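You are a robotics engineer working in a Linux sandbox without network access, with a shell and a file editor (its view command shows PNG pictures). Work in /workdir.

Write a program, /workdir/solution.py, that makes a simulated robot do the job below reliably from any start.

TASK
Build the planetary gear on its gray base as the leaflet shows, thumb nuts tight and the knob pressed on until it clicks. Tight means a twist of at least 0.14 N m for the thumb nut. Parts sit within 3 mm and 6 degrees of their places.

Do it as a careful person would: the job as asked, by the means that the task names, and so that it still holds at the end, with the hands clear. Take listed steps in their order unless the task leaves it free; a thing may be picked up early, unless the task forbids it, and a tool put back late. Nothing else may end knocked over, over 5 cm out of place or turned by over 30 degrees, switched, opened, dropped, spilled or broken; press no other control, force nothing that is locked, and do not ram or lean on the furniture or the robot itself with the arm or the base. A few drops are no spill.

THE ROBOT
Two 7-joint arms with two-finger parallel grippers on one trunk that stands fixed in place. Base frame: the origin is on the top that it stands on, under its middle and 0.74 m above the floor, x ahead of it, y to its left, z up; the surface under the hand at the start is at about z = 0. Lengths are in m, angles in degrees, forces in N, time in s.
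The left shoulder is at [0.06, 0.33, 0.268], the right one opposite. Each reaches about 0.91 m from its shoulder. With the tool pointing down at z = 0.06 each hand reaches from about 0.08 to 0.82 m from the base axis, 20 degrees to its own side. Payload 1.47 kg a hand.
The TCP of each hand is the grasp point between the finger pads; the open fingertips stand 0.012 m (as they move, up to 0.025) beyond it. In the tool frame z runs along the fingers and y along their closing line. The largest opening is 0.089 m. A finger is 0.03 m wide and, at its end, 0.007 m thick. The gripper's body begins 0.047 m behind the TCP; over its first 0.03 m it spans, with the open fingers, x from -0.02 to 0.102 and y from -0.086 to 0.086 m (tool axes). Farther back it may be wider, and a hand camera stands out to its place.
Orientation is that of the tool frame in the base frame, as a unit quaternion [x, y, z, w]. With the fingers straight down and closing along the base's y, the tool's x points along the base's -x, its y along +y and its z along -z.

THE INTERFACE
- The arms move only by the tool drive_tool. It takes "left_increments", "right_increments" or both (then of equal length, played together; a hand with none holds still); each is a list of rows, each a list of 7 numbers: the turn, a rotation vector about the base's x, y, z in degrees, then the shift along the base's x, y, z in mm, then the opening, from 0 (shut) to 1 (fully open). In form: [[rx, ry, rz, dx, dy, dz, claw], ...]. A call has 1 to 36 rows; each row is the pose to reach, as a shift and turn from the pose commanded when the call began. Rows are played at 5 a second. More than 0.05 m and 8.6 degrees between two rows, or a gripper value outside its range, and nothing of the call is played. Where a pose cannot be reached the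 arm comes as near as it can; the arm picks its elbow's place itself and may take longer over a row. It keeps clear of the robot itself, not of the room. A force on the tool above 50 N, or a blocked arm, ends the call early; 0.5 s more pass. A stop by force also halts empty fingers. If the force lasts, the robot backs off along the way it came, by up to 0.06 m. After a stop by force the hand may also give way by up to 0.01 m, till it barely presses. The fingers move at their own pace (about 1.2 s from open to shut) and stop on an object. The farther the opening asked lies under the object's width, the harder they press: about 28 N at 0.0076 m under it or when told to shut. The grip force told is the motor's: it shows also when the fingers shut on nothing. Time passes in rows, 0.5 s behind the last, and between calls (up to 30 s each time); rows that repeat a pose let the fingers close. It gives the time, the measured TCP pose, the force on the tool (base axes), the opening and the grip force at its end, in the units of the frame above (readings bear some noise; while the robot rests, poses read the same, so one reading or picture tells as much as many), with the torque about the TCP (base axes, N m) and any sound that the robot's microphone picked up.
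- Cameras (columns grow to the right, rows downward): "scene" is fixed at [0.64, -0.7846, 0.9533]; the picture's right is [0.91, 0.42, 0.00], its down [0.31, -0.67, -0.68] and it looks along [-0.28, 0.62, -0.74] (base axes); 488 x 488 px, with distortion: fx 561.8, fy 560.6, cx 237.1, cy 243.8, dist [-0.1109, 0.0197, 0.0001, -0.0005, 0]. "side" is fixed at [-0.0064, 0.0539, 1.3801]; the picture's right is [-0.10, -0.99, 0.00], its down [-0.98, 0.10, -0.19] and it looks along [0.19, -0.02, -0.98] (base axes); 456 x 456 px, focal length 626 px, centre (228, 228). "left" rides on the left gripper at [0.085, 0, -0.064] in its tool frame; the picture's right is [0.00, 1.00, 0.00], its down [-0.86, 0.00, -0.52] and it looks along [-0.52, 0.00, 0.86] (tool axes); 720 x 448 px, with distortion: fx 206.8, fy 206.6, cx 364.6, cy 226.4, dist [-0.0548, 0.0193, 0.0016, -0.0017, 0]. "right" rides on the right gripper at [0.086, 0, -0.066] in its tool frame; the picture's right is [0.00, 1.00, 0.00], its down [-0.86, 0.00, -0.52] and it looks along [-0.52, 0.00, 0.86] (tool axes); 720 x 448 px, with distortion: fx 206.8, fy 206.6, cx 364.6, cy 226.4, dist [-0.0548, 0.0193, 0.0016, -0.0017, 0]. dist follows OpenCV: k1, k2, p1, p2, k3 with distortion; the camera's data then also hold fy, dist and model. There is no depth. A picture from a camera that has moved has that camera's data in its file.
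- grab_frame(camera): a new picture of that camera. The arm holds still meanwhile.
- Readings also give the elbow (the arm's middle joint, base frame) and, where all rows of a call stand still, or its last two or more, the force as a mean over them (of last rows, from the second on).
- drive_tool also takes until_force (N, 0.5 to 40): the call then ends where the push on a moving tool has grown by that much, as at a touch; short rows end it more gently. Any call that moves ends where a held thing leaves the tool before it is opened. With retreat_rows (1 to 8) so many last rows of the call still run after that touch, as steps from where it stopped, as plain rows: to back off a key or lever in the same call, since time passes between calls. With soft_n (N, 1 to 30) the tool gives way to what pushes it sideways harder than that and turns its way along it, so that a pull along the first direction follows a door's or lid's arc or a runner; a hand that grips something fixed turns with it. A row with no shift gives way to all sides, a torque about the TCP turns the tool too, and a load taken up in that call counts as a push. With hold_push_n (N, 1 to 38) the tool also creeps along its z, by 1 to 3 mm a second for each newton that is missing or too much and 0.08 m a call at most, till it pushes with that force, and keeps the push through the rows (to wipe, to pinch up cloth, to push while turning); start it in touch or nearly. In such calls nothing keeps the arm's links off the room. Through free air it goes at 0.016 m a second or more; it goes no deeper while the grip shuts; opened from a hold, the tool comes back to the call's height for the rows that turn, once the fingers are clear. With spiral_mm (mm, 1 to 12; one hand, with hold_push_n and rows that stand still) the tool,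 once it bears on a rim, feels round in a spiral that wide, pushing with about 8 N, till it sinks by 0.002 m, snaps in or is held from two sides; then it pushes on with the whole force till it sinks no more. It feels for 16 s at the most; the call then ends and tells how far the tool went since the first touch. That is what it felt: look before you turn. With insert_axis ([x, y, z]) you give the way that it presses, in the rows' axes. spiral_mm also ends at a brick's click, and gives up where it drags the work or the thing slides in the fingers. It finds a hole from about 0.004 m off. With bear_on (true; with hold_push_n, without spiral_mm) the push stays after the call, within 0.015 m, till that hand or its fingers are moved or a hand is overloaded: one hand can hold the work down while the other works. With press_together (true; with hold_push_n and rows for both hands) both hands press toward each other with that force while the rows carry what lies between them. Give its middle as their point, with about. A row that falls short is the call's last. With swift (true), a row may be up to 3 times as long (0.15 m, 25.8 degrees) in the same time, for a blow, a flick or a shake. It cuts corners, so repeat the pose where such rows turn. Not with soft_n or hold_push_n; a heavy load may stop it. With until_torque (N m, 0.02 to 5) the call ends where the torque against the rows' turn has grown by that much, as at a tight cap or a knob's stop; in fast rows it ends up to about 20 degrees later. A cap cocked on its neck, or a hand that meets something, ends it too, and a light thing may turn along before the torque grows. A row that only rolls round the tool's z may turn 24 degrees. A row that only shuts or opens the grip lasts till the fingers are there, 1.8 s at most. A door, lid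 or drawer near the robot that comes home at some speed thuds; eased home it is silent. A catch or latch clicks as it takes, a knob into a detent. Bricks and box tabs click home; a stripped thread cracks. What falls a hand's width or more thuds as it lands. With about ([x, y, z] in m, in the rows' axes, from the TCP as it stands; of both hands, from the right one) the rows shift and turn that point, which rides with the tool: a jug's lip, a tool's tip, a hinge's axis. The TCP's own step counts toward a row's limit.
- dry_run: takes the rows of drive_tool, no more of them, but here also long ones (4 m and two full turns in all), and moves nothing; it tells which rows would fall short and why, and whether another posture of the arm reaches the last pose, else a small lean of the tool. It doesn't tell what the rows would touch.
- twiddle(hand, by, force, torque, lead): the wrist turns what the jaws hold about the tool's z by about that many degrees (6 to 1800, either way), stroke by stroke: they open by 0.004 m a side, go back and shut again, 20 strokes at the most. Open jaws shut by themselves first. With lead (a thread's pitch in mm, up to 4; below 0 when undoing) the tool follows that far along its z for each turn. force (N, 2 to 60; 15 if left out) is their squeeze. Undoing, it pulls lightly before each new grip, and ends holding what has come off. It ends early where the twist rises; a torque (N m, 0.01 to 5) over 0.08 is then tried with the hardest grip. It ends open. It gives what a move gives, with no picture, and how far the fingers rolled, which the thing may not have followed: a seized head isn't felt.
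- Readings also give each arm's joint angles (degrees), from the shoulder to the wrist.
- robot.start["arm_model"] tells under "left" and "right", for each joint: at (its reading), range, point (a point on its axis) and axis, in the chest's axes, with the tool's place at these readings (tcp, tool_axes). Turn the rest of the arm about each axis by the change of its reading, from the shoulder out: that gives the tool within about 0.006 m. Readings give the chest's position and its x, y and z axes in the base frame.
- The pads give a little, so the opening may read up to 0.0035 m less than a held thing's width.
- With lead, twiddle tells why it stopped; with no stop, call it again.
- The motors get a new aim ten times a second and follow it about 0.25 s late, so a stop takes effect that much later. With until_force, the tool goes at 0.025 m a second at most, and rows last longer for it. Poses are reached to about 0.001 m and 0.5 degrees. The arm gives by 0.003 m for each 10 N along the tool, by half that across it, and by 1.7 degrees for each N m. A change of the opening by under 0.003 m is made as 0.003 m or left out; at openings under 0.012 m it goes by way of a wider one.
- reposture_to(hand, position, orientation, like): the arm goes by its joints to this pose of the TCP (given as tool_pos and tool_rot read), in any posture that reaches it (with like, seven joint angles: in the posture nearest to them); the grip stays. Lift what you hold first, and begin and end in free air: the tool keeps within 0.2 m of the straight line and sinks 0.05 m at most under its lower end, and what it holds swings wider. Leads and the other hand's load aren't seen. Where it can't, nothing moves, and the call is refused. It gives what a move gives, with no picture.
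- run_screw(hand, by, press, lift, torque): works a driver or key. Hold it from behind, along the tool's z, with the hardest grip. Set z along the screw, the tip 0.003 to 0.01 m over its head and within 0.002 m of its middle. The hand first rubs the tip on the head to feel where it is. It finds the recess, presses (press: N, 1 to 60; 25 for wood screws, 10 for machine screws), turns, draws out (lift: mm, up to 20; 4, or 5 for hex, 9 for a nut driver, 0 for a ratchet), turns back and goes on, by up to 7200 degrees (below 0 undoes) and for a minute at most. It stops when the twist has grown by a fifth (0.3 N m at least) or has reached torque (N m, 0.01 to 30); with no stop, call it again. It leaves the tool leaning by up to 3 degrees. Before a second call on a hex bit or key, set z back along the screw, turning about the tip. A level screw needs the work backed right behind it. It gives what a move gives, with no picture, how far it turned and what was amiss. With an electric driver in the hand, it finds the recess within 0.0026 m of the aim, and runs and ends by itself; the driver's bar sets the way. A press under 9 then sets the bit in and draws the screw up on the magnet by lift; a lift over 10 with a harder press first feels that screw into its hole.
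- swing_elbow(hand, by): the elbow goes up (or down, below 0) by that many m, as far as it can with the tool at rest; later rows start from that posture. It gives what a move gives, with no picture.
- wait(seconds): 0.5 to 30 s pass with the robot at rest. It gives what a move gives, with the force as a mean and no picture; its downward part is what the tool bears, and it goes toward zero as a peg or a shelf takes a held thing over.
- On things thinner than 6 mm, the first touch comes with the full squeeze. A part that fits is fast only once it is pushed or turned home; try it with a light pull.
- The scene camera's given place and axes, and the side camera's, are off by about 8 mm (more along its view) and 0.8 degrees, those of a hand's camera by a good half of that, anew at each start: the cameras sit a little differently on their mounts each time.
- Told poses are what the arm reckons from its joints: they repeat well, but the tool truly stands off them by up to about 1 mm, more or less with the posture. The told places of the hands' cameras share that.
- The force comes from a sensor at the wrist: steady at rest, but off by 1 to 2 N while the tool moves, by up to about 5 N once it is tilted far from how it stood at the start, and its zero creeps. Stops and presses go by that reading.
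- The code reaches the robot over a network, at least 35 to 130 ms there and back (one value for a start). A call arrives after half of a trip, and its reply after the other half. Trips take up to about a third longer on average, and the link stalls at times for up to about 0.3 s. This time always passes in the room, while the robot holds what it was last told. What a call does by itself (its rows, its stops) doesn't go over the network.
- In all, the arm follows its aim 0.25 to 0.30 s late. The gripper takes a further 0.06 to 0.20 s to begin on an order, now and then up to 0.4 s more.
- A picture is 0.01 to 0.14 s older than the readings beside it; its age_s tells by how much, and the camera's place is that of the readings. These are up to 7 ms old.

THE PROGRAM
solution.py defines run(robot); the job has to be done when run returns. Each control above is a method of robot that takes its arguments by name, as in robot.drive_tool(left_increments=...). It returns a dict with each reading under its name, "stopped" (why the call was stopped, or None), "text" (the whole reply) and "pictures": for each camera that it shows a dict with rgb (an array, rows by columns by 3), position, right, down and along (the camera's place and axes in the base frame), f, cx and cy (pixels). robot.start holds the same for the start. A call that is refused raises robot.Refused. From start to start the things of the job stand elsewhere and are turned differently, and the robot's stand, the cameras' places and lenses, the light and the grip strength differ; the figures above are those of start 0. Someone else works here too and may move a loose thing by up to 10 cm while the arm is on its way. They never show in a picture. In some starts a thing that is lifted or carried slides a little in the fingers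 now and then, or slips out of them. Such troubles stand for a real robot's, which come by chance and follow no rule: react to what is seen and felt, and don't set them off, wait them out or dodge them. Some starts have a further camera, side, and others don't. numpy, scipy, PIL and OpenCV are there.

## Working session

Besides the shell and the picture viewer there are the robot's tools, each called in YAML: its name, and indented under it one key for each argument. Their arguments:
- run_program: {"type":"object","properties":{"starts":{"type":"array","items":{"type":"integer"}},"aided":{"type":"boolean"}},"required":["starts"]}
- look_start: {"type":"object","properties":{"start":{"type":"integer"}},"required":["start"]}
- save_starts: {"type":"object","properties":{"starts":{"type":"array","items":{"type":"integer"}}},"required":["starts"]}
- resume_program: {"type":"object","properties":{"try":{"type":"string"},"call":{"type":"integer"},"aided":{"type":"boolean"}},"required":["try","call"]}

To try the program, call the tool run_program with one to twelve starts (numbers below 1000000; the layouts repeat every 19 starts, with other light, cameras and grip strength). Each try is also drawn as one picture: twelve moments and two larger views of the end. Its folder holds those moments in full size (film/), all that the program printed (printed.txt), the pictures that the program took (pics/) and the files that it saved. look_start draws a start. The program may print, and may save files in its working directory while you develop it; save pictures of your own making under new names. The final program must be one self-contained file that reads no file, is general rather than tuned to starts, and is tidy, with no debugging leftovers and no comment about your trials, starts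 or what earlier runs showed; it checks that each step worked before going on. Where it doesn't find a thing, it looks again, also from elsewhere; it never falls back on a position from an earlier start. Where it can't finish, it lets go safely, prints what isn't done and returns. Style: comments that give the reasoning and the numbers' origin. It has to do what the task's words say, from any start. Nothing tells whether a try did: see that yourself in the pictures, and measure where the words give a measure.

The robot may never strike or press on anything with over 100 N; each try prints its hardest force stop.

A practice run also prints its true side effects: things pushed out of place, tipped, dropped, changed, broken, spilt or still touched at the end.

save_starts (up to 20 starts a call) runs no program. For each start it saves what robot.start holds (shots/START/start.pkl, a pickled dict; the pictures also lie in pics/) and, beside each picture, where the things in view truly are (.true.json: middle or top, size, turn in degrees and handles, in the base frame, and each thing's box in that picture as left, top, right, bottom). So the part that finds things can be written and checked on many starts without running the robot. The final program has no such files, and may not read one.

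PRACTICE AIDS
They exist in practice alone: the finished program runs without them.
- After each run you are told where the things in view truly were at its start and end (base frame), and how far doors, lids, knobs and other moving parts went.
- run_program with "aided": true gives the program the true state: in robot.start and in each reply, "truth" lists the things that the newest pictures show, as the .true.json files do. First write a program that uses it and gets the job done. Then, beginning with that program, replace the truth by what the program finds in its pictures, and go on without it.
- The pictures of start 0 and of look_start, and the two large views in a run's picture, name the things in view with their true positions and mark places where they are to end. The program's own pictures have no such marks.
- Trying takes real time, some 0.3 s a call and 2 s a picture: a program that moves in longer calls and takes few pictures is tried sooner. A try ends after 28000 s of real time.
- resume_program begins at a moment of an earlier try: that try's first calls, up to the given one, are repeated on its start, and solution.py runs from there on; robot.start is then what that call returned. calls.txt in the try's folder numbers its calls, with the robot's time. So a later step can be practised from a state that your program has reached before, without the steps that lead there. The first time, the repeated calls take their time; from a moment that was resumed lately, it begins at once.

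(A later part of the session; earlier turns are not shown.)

```bash
cd /workdir && wc -l src/*.py && cat mk.sh py.sh && cat src/a_head.py src/b_arm.py
```

```text
   50 src/a_head.py
  193 src/b_arm.py
  119 src/c_view.py
   96 src/d_base.py
  366 src/e_shape.py
  268 src/g_cell.py
  269 src/h_job.py
  274 src/i_build.py
 1635 total
# usage: mk.sh extra.py  -> solution.py = program + dev tail + extra
cd /workdir; cat src/*.py devtail.py "$@" > solution.py; python3 -m py_compile solution.py
cd /workdir; OMP_NUM_THREADS=1 PYTHONPATH=$PYTHONPATH:/workdir python3 "$@"
"""Builds the planetary gear of the leaflet on its gray base.

Only the two hand cameras are used. Each is first calibrated on the base, whose outline and holes
are known. Every part is then looked at from straight above, taken from the top, looked at again
in the fingers, set in by feel and checked in a picture before the next one is fetched.

Lengths are in m and angles in degrees unless a name or a comment says otherwise.
"""
import math
from collections import namedtuple

import cv2
import numpy as np
from scipy.ndimage import gaussian_filter1d
from scipy.optimize import least_squares
from scipy.spatial.transform import Rotation

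MM = 0.001
X, Y, Z = np.eye(3)


class Stuck(Exception):
    """The job can't be carried on; the text says why."""


def polar(radius, angle):
    a = np.radians(angle)
    return np.stack([radius * np.cos(a), radius * np.sin(a)], -1)


def bearing_of(v):
    return math.degrees(math.atan2(v[1], v[0]))


def wrap(angle, period=360.0):
    return (angle + period / 2) % period - period / 2


def at(xy, z):
    xy = np.asarray(xy, float)[..., :2]
    return np.concatenate([xy, np.broadcast_to(z, xy.shape[:-1])[..., None]], -1)


def unit(v):
    return v / np.maximum(np.linalg.norm(v, axis=-1, keepdims=True), 1e-12)


def spin(angle):
    return Rotation.from_euler("z", angle, degrees=True)


# ---------------------------------------------------------------------------------------------
# The arms
# ---------------------------------------------------------------------------------------------

FULL_GAP = 89 * MM
TIP = 25 * MM           # the fingertips stand this far beyond the TCP at openings under 40 mm
CAMERA_OUT, CAMERA_UP = 85 * MM, 65 * MM
TRAVEL_Z = 0.14         # TCP height of an empty hand: its tips clear the finished gear by 29 mm


class Setback(Exception):
    """One attempt has failed; another may work."""


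class Lost(Setback):
    """A part is not where it should be; it has to be sought near the place given."""

    def __init__(self, why, place):
        super().__init__(why)
        self.place = place[:2]


def tool(yaw, lean=0.0):
    """Fingers down. At yaw 0 the camera is on the -x side; a lean above 0 raises the camera."""
    return Rotation.from_euler("ZY", [yaw, 180 + lean], degrees=True)


def hand_balls(gap):
    """The hand as balls (x, y, z, radius) in the tool frame, sized from the robot's description."""
    balls = [(85, 0, -66, 22), (50, 0, -85, 20), (0, 0, -87, 40), (-50, 0, -135, 35),
             (0, 0, -165, 50), (0, 0, -235, 55)]
    for s in (-1, 1):
        y = gap / MM / 2
        balls += [(x, s * (y + 3.5), 21.5, 3.5) for x in (-12, -6, 0, 6, 12)]   # the pad's end
        balls += [(x, s * (y + 3.5), z, 3.5) for x in (-12, 12) for z in (14, 6, -2, -10)]      # its sides
        balls += [(x, s * (y + 10.5), 13.5, 3.5) for x in (-5, 5)]              # its backing
        balls += [(0, s * (y + 16), -18, 12), (0, s * 52, -45, 15), (0, s * 45, -87, 40)]
    return np.array(balls) * MM


class Arm:
    """One arm with its hand and camera."""

    def __init__(self, robot, side):
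        self.robot, self.side, self.reply = robot, side, robot.start
        self.sign = 1 if side == "left" else -1
        model = robot.start["arm_model"][side]
        self.shoulder = np.array(robot.start["chest position"]) + model["point"][1]
        self.shoulder[:2] = (np.array(robot.start["chest position"]) + model["point"][0])[:2]
        self.limits = np.array(model["range"])
        self.aim, self.aim_rot, self.aim_gap = self.pos, self.rot, FULL_GAP
        self.mount = np.zeros(6)
        self.base = None        # the base as this arm reckons it
        self.wall = math.inf    # y of the wall on the left
        self.parked = False
        self.held = None        # the part in its fingers, in the tool frame

    def read(self, name):
        return np.array(self.reply[f"{self.side}_{name}"], float)

    @property
    def pos(self):
        return self.read("tool_pos")

    @property
    def rot(self):
        return Rotation.from_quat(self.read("tool_rot"))

    @property
    def gap(self):
        return float(self.read("finger_gap"))

    @property
    def yaw(self):
        return bearing_of(self.aim_rot.apply([0, 1, 0])) - 90

    @property
    def load(self):
        """The held part in the robot's frame."""
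        return self.held.out_of(self.pos, self.rot)

    def bearing(self, xy):
        return bearing_of(np.asarray(xy)[:2] - self.shoulder[:2])

    def distance(self, xy):
        return float(np.linalg.norm(np.asarray(xy)[:2] - self.shoulder[:2]))

    def within_reach(self, pos, least=0.215):
        """The nearest place, on the same line from the shoulder, where the hand can point down."""
        b = self.bearing(pos)
        for distance in np.arange(np.clip(self.distance(pos), least, 0.68), 0.69, 0.01):
            pos = at(self.shoulder[:2] + polar(distance, b), pos[2])
            if self.posture(pos, tool(b + 180)) is not None:
                break
        return pos

    def posture(self, pos, rot):
        """Joint angles with the elbow straight above the arm's line, or None if there are none.

        Left to itself the arm lets its elbow drift outward, toward the wall; in this posture it
        takes the least room. The link sizes are those of the arm's model.
        """
        upper, upper_bend = math.hypot(0.293, 0.0525), math.atan2(0.0525, 0.293)
        fore, fore_bend = math.hypot(0.3425, 0.0775), math.atan2(0.0775, 0.3425)
        flange = pos - rot.apply([0, 0, 0.247]) - self.shoulder
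        wrist = flange - at(polar(0.076, bearing_of(flange)), 0.0)
        for _ in range(30):     # the wrist's 76 mm offset turns with the forearm, hence the loop
            span = np.linalg.norm(wrist)
            if not 0.1 < span < upper + fore - 0.008:
                return None
            slant = math.acos(wrist[2] / span)
            j2 = slant - math.acos((upper ** 2 + span ** 2 - fore ** 2) / (2 * upper * span)) - upper_bend
            pitch = slant + math.acos((fore ** 2 + span ** 2 - upper ** 2) / (2 * fore * span)) + fore_bend
            j1 = math.atan2(wrist[1], wrist[0])
            j5, j6, j7 = (Rotation.from_euler("ZY", [j1, pitch]).inv() * rot).as_euler("ZYZ")
            miss = flange + rot.apply(at(polar(0.076, -math.degrees(j7)), 0.0)) - wrist
            if np.linalg.norm(miss) < MM:
                joints = np.degrees([j1, j2, 0, pitch - j2, j5, j6, j7])
                joints[::2] *= -self.sign
                joints[6] = wrap(joints[6] - 180)
                free = (joints > self.limits[:, 0] + 2) & (joints < self.limits[:, 1] - 2)
                # Near the shoulder the elbow leans back, and its housing stands 0.11 m to the side.
                elbow = self.shoulder[1] + upper * math.sin(j2 + upper_bend) * math.sin(j1)
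                bulge = 0.11 * math.cos(j1) + 0.055 * abs(math.sin(j1))
                return joints if free.all() and elbow + bulge < self.wall else None
            wrist = wrist + 0.6 * miss
        return None

    def finish(self, reply, guarded=False):
        """Takes a reply. After a stop the next rows count from where the hand stands."""
        self.reply, self.parked, stop = reply, False, reply["stopped"]
        if stop:
            self.aim, self.aim_rot = self.pos, self.rot
        if self.held and (self.gap < 4 * MM or "left the tool" in str(stop)):     # the thinnest part is 8 mm wide
            self.held = None
            raise Lost("it slipped out of the fingers", self.pos)
        if stop and not guarded:
            raise Setback(stop)
        return stop

    def drive(self, pos=None, rot=None, gap=None, step=0.03, rest=1, **options):
        """A straight move in rows of the given step. Gives the reason of a stop, or None."""
        pos = self.aim if pos is None else np.asarray(pos, float)
        rot = self.aim_rot if rot is None else rot
        self.aim_gap = self.aim_gap if gap is None else min(gap, FULL_GAP)
        shift, turn = pos - self.aim, (rot * self.aim_rot.inv()).as_rotvec(degrees=True)
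        n = min(36 - rest, math.ceil(max(np.linalg.norm(shift) / step, np.linalg.norm(turn) / 8, 1)))
        rows = [[*map(float, turn * k / n), *map(float, shift * k / n / MM), self.aim_gap / FULL_GAP]
                for k in [*range(1, n + 1)] + [n] * rest]
        reply = self.robot.drive_tool(**{f"{self.side}_increments": rows}, **options)
        self.aim, self.aim_rot = pos, rot
        return self.finish(reply, guarded=bool(options))

    def reaches(self, pos):
        """Whether the hand could go straight to a place; the arm may be in its own way."""
        reply = self.robot.dry_run(**{f"{self.side}_increments": [[0, 0, 0, *map(float, (pos - self.aim) / MM), 0.5]]})
        return f"{self.side} hand would fall short" not in reply

    def steer(self, pos, rot, **options):
        """Like drive, but adds what the arm fell short by last time: friction holds it back alike on a like way."""
        return self.drive(pos + self.aim - self.pos, self.aim_rot * self.rot.inv() * rot, **options)

    def feel(self, width):
        """Feels in a spiral of this width (mm) for a hole under the held part, and pushes it in. Gives whether it found one."""
        found = self.drive(rest=4, hold_push_n=8, spiral_mm=width, insert_axis=[0, 0, -1])
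        self.aim, self.aim_rot = self.pos, self.rot
        return bool(found)

    def rise(self, z, step=0.03):
        if self.aim[2] < z:
            self.drive(at(self.aim, z), step=step, rest=0)

    def travel(self, pos, rot):
        """A move by the joints through free air. Gives whether the hand got there."""
        joints = self.posture(pos, rot)
        if joints is None:
            return False
        try:
            reply = self.robot.reposture_to(hand=self.side, position=[*map(float, pos)],
                                            orientation=[*map(float, rot.as_quat())], like=[*map(float, joints)])
        except self.robot.Refused:
            return False
        self.aim, self.aim_rot = np.asarray(pos, float), rot
        self.finish(reply)
        return np.linalg.norm(self.pos - pos) < 5 * MM

    def view(self):
        view = View(self.robot.grab_frame(camera=self.side)["pictures"][self.side], self.mount)
        if self.base is not None:
            view.spare_fingers(self.pos, self.rot, self.gap)
        return view
```

```bash
cd /workdir && cat src/c_view.py src/d_base.py
```

```text
# ---------------------------------------------------------------------------------------------
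# Pictures
# ---------------------------------------------------------------------------------------------

FINGER_ROW, BODY_ROW = 250, 350     # the fingers show below the first row, the gripper's body below the second


def sample(image, uv):
    """The image's values at the pixels uv (any shape); zero outside."""
    flat = np.asarray(uv, np.float32).reshape(-1, 2)
    # cv2.remap takes maps of under 32768 a side, so the list is folded into rows.
    grid = np.zeros((len(flat) // 256 + 1, 256, 2), np.float32)
    grid.reshape(-1, 2)[:len(flat)] = flat
    out = cv2.remap(image, grid, None, cv2.INTER_LINEAR, borderValue=0)
    return out.reshape((-1,) + image.shape[2:])[:len(flat)].reshape(uv.shape[:-1] + image.shape[2:])


class View:
    """One picture of a hand camera, with the camera's place."""

    def __init__(self, picture, mount):
        self.focal = np.array([picture["f"], picture.get("fy", picture["f"])])
        self.middle = np.array([picture["cx"], picture["cy"]])
        self.dist = np.array(picture.get("dist", [0.0] * 5), float)
        axes = Rotation.from_matrix([picture["right"], picture["down"], picture["along"]]).as_matrix()
        self.told = np.array(picture["position"], float), axes
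        self.remount(mount)
        self.rgb = np.asarray(picture["rgb"], np.float32)
        # Logarithms make contrasts independent of the light; the 12 keeps the grain of black down.
        r, g, b = cv2.split(np.log(cv2.GaussianBlur(self.rgb, (0, 0), 0.6) + 12))
        self.tone = cv2.merge([(r + g + b) / 3, r - g, b - (r + g) / 2])    # light, red, blue
        gx, gy = (cv2.Sobel(self.tone, -1, *d) / 8 for d in ((1, 0), (0, 1)))
        xx, yy, xy = (gx * gx).sum(2), (gy * gy).sum(2), (gx * gy).sum(2)
        # Edge direction as the doubled angle, so that an edge counts whichever side is lighter.
        # Its length levels off at 1 from a slope of about 3 % a pixel, well above the grain.
        self.lines = cv2.merge([xx - yy, 2 * xy]) / (xx + yy + 0.03 ** 2)[..., None]
        self.busy = cv2.dilate((np.linalg.norm(self.lines, axis=2) > 0.5).astype(np.uint8), np.ones((13, 13)))
        self.table = np.median(self.tone[:FINGER_ROW:4, 100:-100:4].reshape(-1, 3), 0)
        self.clear = np.zeros(xx.shape, np.uint8)
        self.clear[4:FINGER_ROW, 4:-4] = 1

    def spare_fingers(self, pos, rot, gap):
        """With a calibrated camera all of the picture can be used but the fingers themselves."""
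        self.clear[4:BODY_ROW, 4:-4] = 1
        tip = np.interp(gap, [40 * MM, FULL_GAP], [TIP, 13 * MM]) / MM
        # Pad, backing and link of a finger, each as (half width, y beyond the gap, z) of its corners.
        pad = [(15.5, y, z) for y in (-0.3, 8) for z in (tip + 0.5, tip - 45)]
        backing = [(9, 2, tip - 8), (9, 15, tip - 8), (13, 2, tip - 45), (13, 21, tip - 45)]
        link = [(13, 2, tip - 40), (13, 21, tip - 40), (17, 2, -50), (17, 66, -50)]
        for side in (-1, 1):
            for piece in (pad, backing, link):
                corners = np.array([(k * x, side * (gap / MM / 2 + y), z) for x, y, z in piece for k in (-1, 1)])
                uv = self.project(pos + rot.apply(corners * MM))
                cv2.fillConvexPoly(self.clear, cv2.convexHull(np.round(uv).astype(np.int32)), 0)

    def remount(self, mount):
        """Applies a correction of the told place: shift and turn (rad) in the camera's axes."""
        place, axes = self.told
        self.place = place + mount[:3] @ axes
        self.axes = Rotation.from_rotvec(mount[3:6]).as_matrix() @ axes

    def project(self, points):
        x, y, depth = np.tensordot(self.axes, points - self.place, (1, -1))
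        x, y = np.clip(np.array([x, y]) / np.maximum(depth, 1e-3), -3, 3)
        k1, k2, p1, p2, k3 = self.dist
        r2 = x * x + y * y
        s = 1 + r2 * (k1 + r2 * (k2 + r2 * k3))
        bent = [x * s + 2 * p1 * x * y + p2 * (r2 + 2 * x * x), y * s + 2 * p2 * x * y + p1 * (r2 + 2 * y * y)]
        return np.stack(bent, -1) * self.focal + self.middle

    def cast(self, uv, z):
        """Where the rays through the pixels uv meet the level plane at height z."""
        plain = (np.asarray(uv, float).reshape(-1, 1, 2) - self.middle) / self.focal
        xy = cv2.undistortPoints(plain, np.eye(3), self.dist).reshape(-1, 2)
        rays = at(xy, 1.0) @ self.axes
        return self.place + rays * ((z - self.place[2]) / np.minimum(rays[:, 2], -1e-3))[:, None]

    def shows(self, uv):
        """Which pixels lie in the picture and aren't hidden by the hand."""
        return sample(self.clear, uv) > 0

    def coloured(self, colour):
        """Which pixels lie within a colour's bounds."""
        return cv2.inRange(self.tone, self.table + colour[0], self.table + colour[1]) > 0

    def painted(self, uv, colour):
        """Whether most of the pixels along uv's last axis but one lie within a colour's bounds."""
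        tone = sample(self.tone, uv) - self.table
        return ((tone > colour[0]) & (tone < colour[1])).all(-1).mean(-1) > 0.55

    def normals(self, points, tangents):
        """The pixels of edge points and the unit normals of their edges in the picture."""
        uv = self.project(points)
        along = unit(self.project(points + tangents * 0.1 * MM) - uv)
        return uv, np.stack([along[..., 1], -along[..., 0]], -1)

    def agreement(self, uv, normals):
        """Per point: 1 on an edge that runs as expected, 0 on plain ground, -1 on one across."""
        nx, ny = normals[..., 0], normals[..., 1]
        lines = sample(self.lines, uv)
        return lines[..., 0] * (nx * nx - ny * ny) + lines[..., 1] * 2 * nx * ny

    def snap(self, uv, normals, reach):
        """Moves each pixel along its normal, by reach pixels at most, onto the sharpest edge."""
        steps = np.arange(-reach - 2, reach + 2.01, 0.25)
        across = np.stack([normals[:, 1], -normals[:, 0]], -1)
        # Three neighbouring profiles are averaged against the grain.
        profile = sum(sample(self.rgb, (uv + k * across)[:, None] + normals[:, None] * steps[:, None])
                      for k in (-0.7, 0, 0.7)) / 3
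        slope = np.linalg.norm(gaussian_filter1d(profile, 2.5, axis=1, order=1), axis=2)[:, 7:-7]
        slope *= 4 / (profile.mean((1, 2)) + 12)[:, None]
        peak = (slope[:, 1:-1] >= slope[:, :-2]) & (slope[:, 1:-1] > slope[:, 2:])
        merit = slope[:, 1:-1] * peak * np.exp(-0.5 * (steps[8:-8] / reach) ** 2)
        rows, i = np.arange(len(uv)), merit.argmax(1) + 1
        a, b, c = slope[rows, i - 1], slope[rows, i], slope[rows, i + 1]
        shift = steps[i + 7] + 0.125 * (c - a) / np.maximum(2 * b - a - c, 1e-9)
        return uv + normals * shift[:, None], (merit.max(1) > 0) & (b > 0.03)


# ---------------------------------------------------------------------------------------------
# The base
# ---------------------------------------------------------------------------------------------

BASE_HALF, BASE_TOP = 75 * MM, 18 * MM
PIN_CIRCLE, STUD_CIRCLE = 33.75 * MM, 38 * MM
MIDDLE, PIN_HOLES, STUDS = np.zeros((1, 2)), polar(PIN_CIRCLE, [0, 120, 240]), polar(STUD_CIRCLE, [60, 180, 300])


def find_square(view):
    """Searches a picture for the base's outline. Gives (merit, x, y, yaw); the base scores over 0.5."""
    step = 2 * MM
    half = round(BASE_HALF / step)
    grid = np.mgrid[-230:231, -230:231].transpose(1, 2, 0) * step
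    best = (0.0, 0.0, 0.0, 0.0)
    for yaw in range(-45, 45, 3):
        xy = view.place[:2] + grid @ spin(yaw).as_matrix()[:2, :2].T
        uv = view.project(at(xy, BASE_TOP))
        seen = cv2.erode(view.shows(uv).astype(np.float32), np.ones((3, 3)))
        top = sample(view.tone, uv)
        # The base is darker than the table or, where it has a sheen, at least bluer.
        slate = top @ np.float32([-1, -1, 2])
        sides = []
        for axis in (0, 1):
            slope = np.clip(np.gradient(slate, axis=axis) / 0.04, -1, 1) * seen
            for sign in (1, -1):
                # A side is straight for 110 mm (55 cells). The told height of the camera may be
                # 6 % off, which moves each side by 2 cells.
                run = cv2.blur(sign * slope + 0.6 * (1 - seen), (55, 1) if axis == 0 else (1, 55))
                run = cv2.dilate(run, np.ones((5, 1) if axis == 0 else (1, 5)))
                sides.append(np.roll(run, sign * half, axis))
        # It is of one colour, unlike the leaflets and the other kit's tray, and mostly in view.
        colour = cv2.blur(top[..., 1:], (64, 64))
        spread = np.sqrt(np.abs(cv2.blur(top[..., 1:] ** 2, (64, 64)) - colour ** 2).sum(2))
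        merit = (np.min(sides, 0) + np.mean(sides, 0)) / 2 * cv2.blur(seen, (75, 75)) - 2 * spread
        i = np.unravel_index(cv2.GaussianBlur(merit, (0, 0), 1.5).argmax(), merit.shape)
        best = max(best, (float(merit[i]), *xy[i], yaw))
    return best


def circle(radius, z, count, middle=(0.0, 0.0)):
    """Points of a level circle and their tangents."""
    angles = (np.arange(count) + 0.5) * 360 / count
    return at(middle + polar(radius, angles), z), at(polar(1, angles + 90), 0.0)


def base_edges():
    """Edge points of the base's top in its own frame: 80 of the sides, then the pocket and the holes."""
    run = np.linspace(-60 * MM, 60 * MM, 20)[:, None]
    edges = [(at(polar(BASE_HALF, a) + run * polar(1, a + 90), BASE_TOP), at(0 * run + polar(1, a + 90), 0.0))
             for a in (0, 90, 180, 270)]
    edges += [circle(11.7 * MM, BASE_TOP, 24)]
    edges += [circle(4.5 * MM, BASE_TOP, 12, polar(PIN_CIRCLE, a)) for a in (0, 120, 240)]
    return [np.concatenate(e) for e in zip(*edges)]


def calibrate(views, base, depth):
    """Fits the camera's mount and the base's place to pictures taken all round the base.

    depth is a first guess of the mount's error along the view, where it is largest. Gives the
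    mount, the base as (x, y, yaw) and the share of the outline that the fit meets.
    """
    def placed(p):
        points, tangents = base_edges()
        turn = spin(math.degrees(p[8]))
        return turn.apply(points) + at(p[6:8], 0.0), turn.apply(tangents)

    def misses(p, found):
        points, out = placed(p)[0], []
        for view, (use, uv, normals) in zip(views, found):
            view.remount(p[:6])
            out.append(((view.project(points[use]) - uv) * normals).sum(1))
        return np.concatenate(out)

    p = np.array([0, 0, depth, 0, 0, 0, base[0], base[1], math.radians(base[2])])
    prior = p.copy()
    spread = np.array([5, 5, 15, 10, 10, 10, 1e3, 1e3, 1e5]) * MM
    for reach in (22, 14, 8, 4, 2, 1.5):
        for view in views:
            view.remount(p[:6])
        if reach == 2:      # the outline has four turns; the pins' holes tell which one it is
            turns = [p + np.eye(9)[8] * k * math.pi / 2 for k in (0, 1, 2, -1)]
            p = max(turns, key=lambda q: sum(v.agreement(*v.normals(*placed(q)))[104:].sum() for v in views))
        points, tangents = placed(p)
        found = []
        for view in views:
            uv, normals = view.normals(points, tangents)
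            edge, use = view.snap(uv, normals, reach)
            use &= view.shows(uv) & ((np.arange(len(uv)) < 80) | (reach <= 2))
            found.append((use, edge[use], normals[use]))
        p = least_squares(lambda q: np.r_[misses(q, found), 0.3 * (q - prior) / spread], p, x_scale=MM,
                          loss="cauchy", f_scale=max(0.3, reach / 6), max_nfev=25).x
    met = (np.abs(misses(p, found)) < 0.7).sum() / sum(v.shows(v.project(points)).sum() for v in views)
    return p[:6], np.array([p[6], p[7], wrap(math.degrees(p[8]))]), met
```

```bash
cd /workdir && cat src/e_shape.py
```

```text
# ---------------------------------------------------------------------------------------------
# The parts' shapes
# ---------------------------------------------------------------------------------------------

class Tier:
    """An upright prism between two heights, in mm.

    It is round, or has so many lobes, given as (angle, radius) from the middle of a lobe to the
    middle of the gap beside it.
    """

    def __init__(self, low, high, outline, lobes=0):
        self.low, self.high, self.lobes = low * MM, high * MM, lobes
        if lobes:
            half = np.array(outline, float)
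            one = np.r_[half[:0:-1] * [-1, 1], half[:-1]]
            corners = np.concatenate([polar(one[:, 1], one[:, 0] + k * 360 / lobes) for k in range(lobes)])
        else:
            corners = polar(outline, np.arange(0, 360, 2))
        self.corners = np.r_[corners, corners[:1]] * MM
        self.lengths = np.r_[0, np.cumsum(np.linalg.norm(np.diff(self.corners, axis=0), axis=1))]
        xy = self.along(np.linspace(0, self.lengths[-1], 4000))
        self.radii = np.interp(np.arange(1441) / 4 - 180, np.degrees(np.arctan2(xy[:, 1], xy[:, 0])),
                               np.hypot(*xy.T), period=360)
        self.radius = self.radii.max()

    def along(self, lengths):
        return np.stack([np.interp(lengths, self.lengths, c) for c in self.corners.T], -1)

    def edges(self, eye, spacing, hollow):
        """Its rims and the two upright lines where the sight from the eye grazes it, as (points, tangents)."""
        count = round(self.lengths[-1] / spacing)
        lengths = (np.arange(count) + 0.5) * self.lengths[-1] / count
        xy, ahead = self.along(lengths), self.along(lengths + 0.2 * MM) - self.along(lengths - 0.2 * MM)
        # The far rim of teeth lies in their shade and hardly shows.
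        levels = (self.low, self.high) if self.lobes < 12 else (self.high if eye[2] > self.low else self.low,)
        edges = [(at(xy, z), at(unit(ahead), 0.0)) for z in levels]
        away, z = np.hypot(*eye[:2]), np.arange(self.low + spacing / 2, self.high, spacing)
        if not self.lobes and not hollow and away > max(2 * self.radius, 0.15 * abs(eye[2])):
            half = math.degrees(math.acos(self.radius / away))
            edges += [(at(polar(self.radius, bearing_of(eye) + side * half + 0 * z), z), np.tile(Z, (len(z), 1)))
                      for side in (-1, 1)]
        return edges

    def holds(self, radius, angle, z, margin):
        edge = self.radii[(angle * 4 + 720.5).astype(int)] if self.lobes else self.radius
        return (radius < edge + margin) & (z > self.low - margin) & (z < self.high + margin)


def teeth(count, *flank):
    """A gear's outline for Tier, from the (radius, half width) of a tooth at its tip down to its root."""
    corners = [(math.degrees(math.asin(width / radius)), radius) for radius, width in flank]
    return [(0, flank[0][0]), *corners, (180 / count, flank[-1][0])], count


class Shape:
    """A kind of part, standing upright on its own origin.

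    hollows are cut out of the tiers; marks are further circles (x, y, z, radius) that show on it.
    paint is a circle (radius, z) on which its colour shows, and colour the bounds of that colour
    against the table's, as (light, red, blue) in View.tone.
    """

    def __init__(self, name, paint, colour, tiers, hollows=(), marks=()):
        self.name, self.tiers, self.hollows, self.colour = name, tiers, hollows, np.array(colour).T
        self.radius, self.height = max(t.radius for t in tiers), max(t.high for t in tiers)
        self.lobes = max(t.lobes for t in [*tiers, *hollows])
        self.period = 360 / (self.lobes or 1)
        self.spacing = float(np.clip(self.radius / 20, 0.8 * MM, 2 * MM))
        self.marks = [circle(r * MM, z * MM, round(6.3 * r * MM / self.spacing), np.array([x, y]) * MM)
                      for x, y, z, r in marks]
        self.paint = circle(paint[0] * MM, paint[1] * MM, 9)[0]
        self.posts = np.array([(0, 0, z, t.radius) for t in tiers
                               for z in np.linspace(t.low, t.high, 2 + int((t.high - t.low) / (12 * MM)))])
        grid = np.mgrid[-1:1:14j, -1:1:14j, 0.05:0.95:8j].reshape(3, -1).T * [self.radius, self.radius, self.height]
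        self.flesh = grid[self.solid(grid)]     # points spread through it
        self.drawn = {}

    def solid(self, points):
        where = np.hypot(points[..., 0], points[..., 1]), np.degrees(np.arctan2(points[..., 1], points[..., 0])), points[..., 2]
        return (np.any([t.holds(*where, -0.1 * MM) for t in self.tiers], 0)
                & ~np.any([t.holds(*where, 0.1 * MM) for t in self.hollows], 0))

    def edges(self, eye):
        """Points and tangents of the edges that an eye sees, all in the part's own frame."""
        edges = [edge for t in [*self.tiers, *self.hollows] for edge in t.edges(eye, self.spacing, t in self.hollows)]
        points, tangents = map(np.concatenate, zip(*edges, *self.marks))
        steps = np.r_[0.8 * MM, np.arange(2 * MM, 20 * MM + 1.2 * self.height, 2 * MM)]
        seen = ~self.solid(points[:, None] + unit(eye - points)[:, None] * steps[:, None]).any(1)
        return points[seen], tangents[seen]

    def sketches(self, sights):
        """48 of the edge points that show from far off, with their tangents, for some directions of sight.

        Like directions share one sketch, so which one belongs to each sight is given as well.
        """
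        rough = np.round(sights * 4)
        codes, first, which = np.unique(rough @ [81, 9, 1], return_index=True, return_inverse=True)
        for code, sight in zip(codes, rough[first]):
            if code not in self.drawn:
                edges = np.array(self.edges(unit(sight) * 0.25 + Z * self.height / 2))
                self.drawn[code] = edges[:, np.linspace(0, edges.shape[1] - 1, 48).astype(int)]
        return np.array([self.drawn[code] for code in codes]), which

    def depth(self, rot):
        """How far the part, turned so, reaches below its origin."""
        up = rot.apply(Z)[2]
        return max(t.radius * math.sqrt(max(1 - up * up, 0)) - z * up for t in self.tiers for z in (t.low, t.high))


def ring_of(radius, first, z, size):
    return [(*polar(radius / MM, first + k * 120), z, size) for k in range(3)]


# The sizes are measured in pictures and by the fingers' opening; the tooth counts are the leaflet's.
# The bounds of the colours are those seen under many lights, with a margin.
STEEL, IVORY = [(-1.2, 1), (-0.08, 0.08), (-0.16, 0.16)], [(-0.7, 0.7), (-0.03, 0.09), (-0.2, 0.02)]
BLACK, BRASS = [(-2.5, -0.3), (-0.1, 0.1), (-0.12, 0.2)], [(-1.6, 0.8), (-0.05, 0.45), (-1.3, -0.22)]
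BEARING = Shape("bearing", (7.7, 11), [(-1.5, 0.4), (-0.4, 0.02), (0.1, 0.9)],
                [Tier(0, 11, 11)], [Tier(0, 11, 4)], [(0, 0, 11, 9), (0, 0, 11, 6.2)])
PIN = Shape("pin", (2, 46), STEEL, [Tier(0, 46, 4)])
BUSHING = Shape("bushing", (8, 4), BRASS, [Tier(0, 4, 10), Tier(4, 20, 6)], [Tier(0, 20, 4)])
PLANET = Shape("planet gear", (13, 12), IVORY,
               [Tier(0, 12, *teeth(15, (20.6, 0.55), (18.75, 1.45), (17, 1.9), (15.7, 1.9))), Tier(12, 20, 10)],
               [Tier(0, 20, 6.25)])
SUN = Shape("sun gear", (10, 22), STEEL,
            [Tier(0, 10, 4), Tier(10, 22, *teeth(12, (16.9, 0.55), (15, 1.45), (13.3, 1.9), (11.9, 1.9))),
             Tier(22, 30, 8), Tier(30, 64, 4)])
RING = Shape("ring gear", (61, 18), [(-1.5, 0.3), (-0.7, -0.3), (0.5, 1.0)], [Tier(0, 18, 66)],
             [Tier(0, 16, *teeth(42, (54.8, 0.8), (52.5, 1.9), (50.4, 3.0))), Tier(16, 18, 56)])
SPACER = Shape("spacer", (5, 26), BLACK, [Tier(0, 26, 6.9)], [Tier(0, 26, 3.1)])
CARRIER = Shape("carrier", (27, 6), [(-1.7, 0.3), (0.6, 1.4), (-1.0, -0.3)],
                [Tier(0, 6, [(0, 41.9), (3, 41.8), (56, 48.9), (60, 49.1)], 3), Tier(6, 17, 13)], [Tier(0, 17, 4.5)],
                ring_of(PIN_CIRCLE, 0, 6, 4.5) + ring_of(STUD_CIRCLE, 60, 6, 3.5))
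NUT = Shape("thumb nut", (7, 22), BRASS, [Tier(0, 3, 9.5), Tier(3, 11, 5.2), Tier(11, 22, 10.4)], [Tier(0, 22, 2.8)])
KNOB = Shape("knob", (10, 22), BLACK, [Tier(0, 6, 10.7), Tier(6, 22, [(0, 14.8), (3, 14.7), (12, 14.1), (15, 14)], 12)])
RACK_HOLES = (-14.4, 25.6, 65.6, -60.1)     # the last one has no pin
RACK_PINS = np.array([[x, 0, 6] for x in RACK_HOLES[:3]]) * MM
RACK = Shape("rack", (13, 20.5), [(-0.6, 0.7), (0.01, 0.08), (-0.2, -0.045)],
             [Tier(0, 20.5, [(0, 87.7), (14.08, 90.42), (90, 22)], 2)], marks=[(x, 0, 20.5, 4.2) for x in RACK_HOLES])
BASE = Shape("base", (0, 18), STEEL, [Tier(0, 18, [(0, 75), (40, 97.9), (45, 97.5)], 4)])
STUD = Shape("stud", (2, 39), STEEL, [Tier(0, 39, 2.9)])
RING.posts = np.c_[polar(58, np.arange(0, 360, 10)), [(18, 8.5)] * 36] * MM
RACK.posts = np.array([(x, 0, 20.5, 22.5) for x in range(-66, 67, 12)]
                      + [(x, y, 20.5, 10) for x in (-80, 80) for y in (-14, 14)]) * MM
BASE.posts = np.array([(0, 0, 18, 66)] + [(x, y, 18, 16) for x in range(-60, 61, 12) for y in range(-60, 61, 12)
                                          if 60 in (abs(x), abs(y))]) * MM
KINDS = [BEARING, BUSHING, PLANET, SUN, RING, SPACER, CARRIER, NUT, KNOB, RACK]


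class Thing:
    """A part with its pose: the middle of its underside, and its turn. It stands among others that may hide it."""

    def __init__(self, shape, pos, rot, among=()):
        self.shape, self.pos, self.rot, self.among = shape, np.array(pos, float), rot, among
        self.merit = 0.0        # how well its edges showed
        self.rank = 1.0         # how far it is believed against another claim to its spot
        self.hole = None        # for a pin in the rack, which hole it is in

    @property
    def yaw(self):
        return bearing_of(self.rot.apply(X))

    @property
    def axis(self):
        return self.rot.apply(Z)

    @property
    def middle(self):
        return self.pos + self.axis * self.shape.height / 2

    @property
    def tilt(self):
        return math.degrees(math.acos(np.clip(self.axis[2], -1, 1)))

    @property
    def bottom(self):
        return self.pos[2] - self.shape.depth(self.rot)

    @property
    def stands(self):
        """Whether it stands upright on the table."""
        return self.axis[2] > 0.9999 and abs(self.pos[2]) < MM

    def moved(self, by=0.0):
        return Thing(self.shape, self.pos + by, self.rot, self.among)

    def within(self, pos, rot):
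        """The same part in the frame that has this pose."""
        return Thing(self.shape, rot.inv().apply(self.pos - pos), rot.inv() * self.rot)

    def out_of(self, pos, rot):
        """The same part, so far given in the frame that has this pose, in the outer frame."""
        return Thing(self.shape, pos + rot.apply(self.pos), rot * self.rot)

    def posts(self):
        """Upright cylinders (x, y, radius, top) that enclose it."""
        points = self.pos + self.rot.apply(self.shape.posts[:, :3])
        radii = self.shape.posts[:, 3]
        return np.c_[points[:, :2], radii, points[:, 2] + radii * np.linalg.norm(self.axis[:2])]

    def sunk(self, others):
        """The largest share of its bulk, or of another's, that would take up the same room."""
        near = [other for other in others
                if np.linalg.norm(other.middle - self.middle) < other.shape.radius + self.shape.radius + 50 * MM]
        return max((b.shape.solid(b.rot.inv().apply(a.pos + a.rot.apply(a.shape.flesh) - b.pos)).mean()
                    for other in near for a, b in ((self, other), (other, self))), default=0.0)

    def hides(self, points, eye):
        sights = points[:, None] + unit(eye - points)[:, None] * np.arange(1, 90, 2)[:, None] * MM - self.pos
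        sights = sights @ self.rot.as_matrix()
        inside = (np.abs(sights[..., :2]) < self.shape.radius).all(-1) & (sights[..., 2] < self.shape.height)
        inside[inside] = self.shape.solid(sights[inside])
        return inside.any(1)

    def edges(self, view):
        """Its edges that show in a picture: points, their pixels, the normals there, and their share of all."""
        points, tangents = self.shape.edges(self.rot.inv().apply(view.place - self.pos))
        points = self.pos + self.rot.apply(points)
        uv, normals = view.normals(points, self.rot.apply(tangents))
        seen = view.shows(uv)
        for other in self.among:
            if np.linalg.norm(other.pos - self.pos) < other.shape.radius + self.shape.radius + 60 * MM:
                seen[seen] = ~other.hides(points[seen], view.place)
        return points[seen], uv[seen], normals[seen], seen.mean()

    def fit(self, views, freedoms, reaches=(2.5, 1.5, 1.2)):
        """Moves the part so that its edges meet those of the pictures, and scores the match.

        freedoms are the motions allowed, as rows of a shift and a turn (rad) about the part's
        origin; the length of each says how far off the pose may be that way. reaches are the
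        distances, in pixels, over which an edge is sought in each round.
        """
        freedoms, moved = np.array(freedoms), np.zeros(len(freedoms))
        for reach in reaches:
            slopes, misses = [np.zeros((0, len(freedoms)))], [np.zeros(0)]
            for view in views:
                points, uv, normals, _ = self.edges(view)
                if len(uv):
                    edge, met = view.snap(uv, normals, reach)
                    met &= view.agreement(edge, normals) > 0.2
                    shifts = freedoms[:, None, :3] + np.cross(freedoms[:, None, 3:], points - self.pos)
                    slopes.append(((view.project(points + 0.01 * shifts) - uv) * normals).sum(2).T[met] * 100)
                    misses.append(((edge - uv) * normals).sum(1)[met])
            slopes, misses, step = np.concatenate(slopes), np.concatenate(misses), 0 * moved
            for scale in (reach, reach / 2, reach / 3):     # stray edges count for less and less
                weighted = slopes.T / (1 + ((slopes @ step - misses) / scale) ** 2)
                step = np.linalg.solve(weighted @ slopes + np.eye(len(step)), weighted @ misses - moved)
            moved += step
            self.pos = self.pos + (step @ freedoms)[:3]
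            self.rot = Rotation.from_rotvec((step @ freedoms)[3:]) * self.rot
        self.merit = self.score(views)
        return self

    def score(self, views):
        """From 0 on bare ground to 1 where every edge shows."""
        if self.shape is PIN and self.tilt > 45:
            return self.streak(views)
        total, count = 0.0, 5
        for view in views:
            _, uv, normals, _ = self.edges(view)
            if len(uv):
                edge, met = view.snap(uv, normals, 1.2)
                total += (met * np.exp(-((edge - uv) ** 2).sum(1)) * np.maximum(view.agreement(edge, normals), 0)).sum()
                count += len(uv)
        return float(total / count)

    def streak(self, views):
        """The score of a lying pin, which shows less by its outline than by the gleam along it.

        Unlike the edge of some larger thing, that ends with the pin, and the ground is the same on both sides.
        """
        along = np.r_[np.linspace(2, 44, 12), np.linspace(50, 66, 5), np.linspace(-20, -4, 5)] * MM
        scores = []
        for view in views:
            uv, normals = view.normals(self.pos + along[:, None] * self.axis, self.axis)
            across = normals * view.focal[0] * MM / np.linalg.norm(self.middle - view.place)
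            lines = np.max([view.agreement(uv + k * across, normals) for k in np.linspace(-3.5, 3.5, 7)], 0)
            step = np.abs(sample(view.tone, uv + 7 * across) - sample(view.tone, uv - 7 * across)).sum(1)
            if view.shows(uv[:12]).mean() > 0.7:
                scores.append(lines[:12].mean() - max(lines[12:17].mean(), lines[17:].mean()) - 0.8 * np.median(step[:12]))
        return float(sum(scores) / max(len(scores), len(views) / 2))


def shift(direction, size):
    return np.r_[np.asarray(direction, float) * size, 0, 0, 0]


def turn(axis, angle):
    return np.r_[0, 0, 0, np.asarray(axis, float) * math.radians(angle)]


STEEPEST = 1.2      # tangent of the most slanting sight at which a part is still told well
ON_A_LEVEL = [shift(X, 3 * MM), shift(Y, 3 * MM), turn(Z, 5)]
ANYHOW = [shift(axis, 3 * MM) for axis in (X, Y, Z)] + [turn(axis, 8) for axis in (X, Y, Z)]


def spins(shape):
    """A part's turns about its axis, in steps that move its outline by about 2 mm, 4 mm for the largest."""
    steps = math.ceil(math.radians(shape.period) * min(shape.radius, 40 * MM) / (2 * MM)) if shape.lobes else 1
    return [spin(k * shape.period / steps) for k in range(steps)]


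def candidates(view, shape, rots, level, allowed, most=8):
    """Searches a picture for parts of one kind, turned in one of the ways rots, that rest at this level.

    All rots have the same tilt. allowed tells which places for a part's middle count.
    """
    stride = 4 if shape is RACK else 2
    half = Z * shape.height / 2
    pixels = np.argwhere(view.clear[::stride, ::stride])[:, ::-1] * stride
    middles = view.cast(pixels, level + shape.depth(rots[0]) + rots[0].apply(half)[2])
    sights = unit(view.place - middles)
    keep = (sights[:, 2] > math.cos(math.atan(STEEPEST))) & allowed(middles)
    # Most of the picture is ruled out by having no edges of the part's colour nearby.
    size = 2 * round(view.focal[0] * shape.radius / view.place[2]) + 7
    keep &= sample(cv2.blur(np.float32(view.coloured(shape.colour) * view.busy), (size, size)), pixels) > 0.05
    middles, sights = middles[keep], sights[keep]
    best, which = np.zeros(len(middles)), np.zeros(len(middles), int)
    for k, rot in enumerate(rots):
        if k == 0 or (rot.apply(Z) - rots[k - 1].apply(Z)).any():
            uv = view.project(middles[:, None] + rot.apply(shape.paint - half))
            likely = np.flatnonzero(view.painted(uv, shape.colour) & (sample(view.busy, uv).mean(1) > 0.5))
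        if len(likely):
            sketches, kind = shape.sketches(sights[likely] @ rot.as_matrix())
            sketches, places = sketches @ rot.as_matrix().T, likely
            for step in (6, 2, 1):      # a few of the points are enough to rule out most places
                points, tangents = sketches[:, :, step // 2::step][kind].transpose(1, 0, 2, 3)
                scores = view.agreement(*view.normals(middles[places, None] - rot.apply(half) + points, tangents)).mean(1)
                good = scores > 0.25 - 0.02 * (step - 1)
                places, kind, scores = places[good], kind[good], scores[good]
            which[places[scores > best[places]]] = k
            best[places] = np.maximum(best[places], scores)
    found = []
    while len(found) < most and best.max(initial=0) > 0.25:
        i = best.argmax()
        found.append(Thing(shape, middles[i] - rots[which[i]].apply(half), rots[which[i]]))
        found[-1].merit = best[i]
        best[np.linalg.norm(middles - middles[i], axis=1) < min(shape.radius, 20 * MM)] = 0
    return found


def tilted(shape, tilt):
    """All turns of a part whose axis is tilted so far, in steps that move its outline by about 3 mm."""
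    count = max(1, round(math.sin(math.radians(tilt)) * math.pi * max(shape.height, 2 * min(shape.radius, 20 * MM)) / (3 * MM)))
    return [Rotation.from_euler("ZY", [360 * k / count, tilt], degrees=True) * rot for k in range(count) for rot in spins(shape)]


def triangulate(thing, seer, views):
    """Slides a part along one view's line of sight to where the others agree best."""
    if thing.shape is PIN and thing.tilt > 45:      # its outline is too faint for that
        thing.merit = thing.streak(views)
        return thing
    sight = seer.place - thing.middle
    shifts = np.outer(np.arange(-30, 31, 2) * MM, sight / sight[2])
    scores = np.zeros(len(shifts))
    for view in views:
        sketch = thing.shape.sketches(thing.rot.inv().apply(unit(view.place - thing.middle))[None])[0][0]
        points, tangents = sketch @ thing.rot.as_matrix().T
        uv, normals = view.normals(thing.pos + shifts[:, None] + points, tangents)
        scores += (view.agreement(uv, normals) * view.shows(uv)).mean(1) / len(views)
    scores[thing.bottom + shifts[:, 2] < -4 * MM] = -1
    thing.pos, thing.merit = thing.pos + shifts[scores.argmax()], scores.max()
    return thing
```

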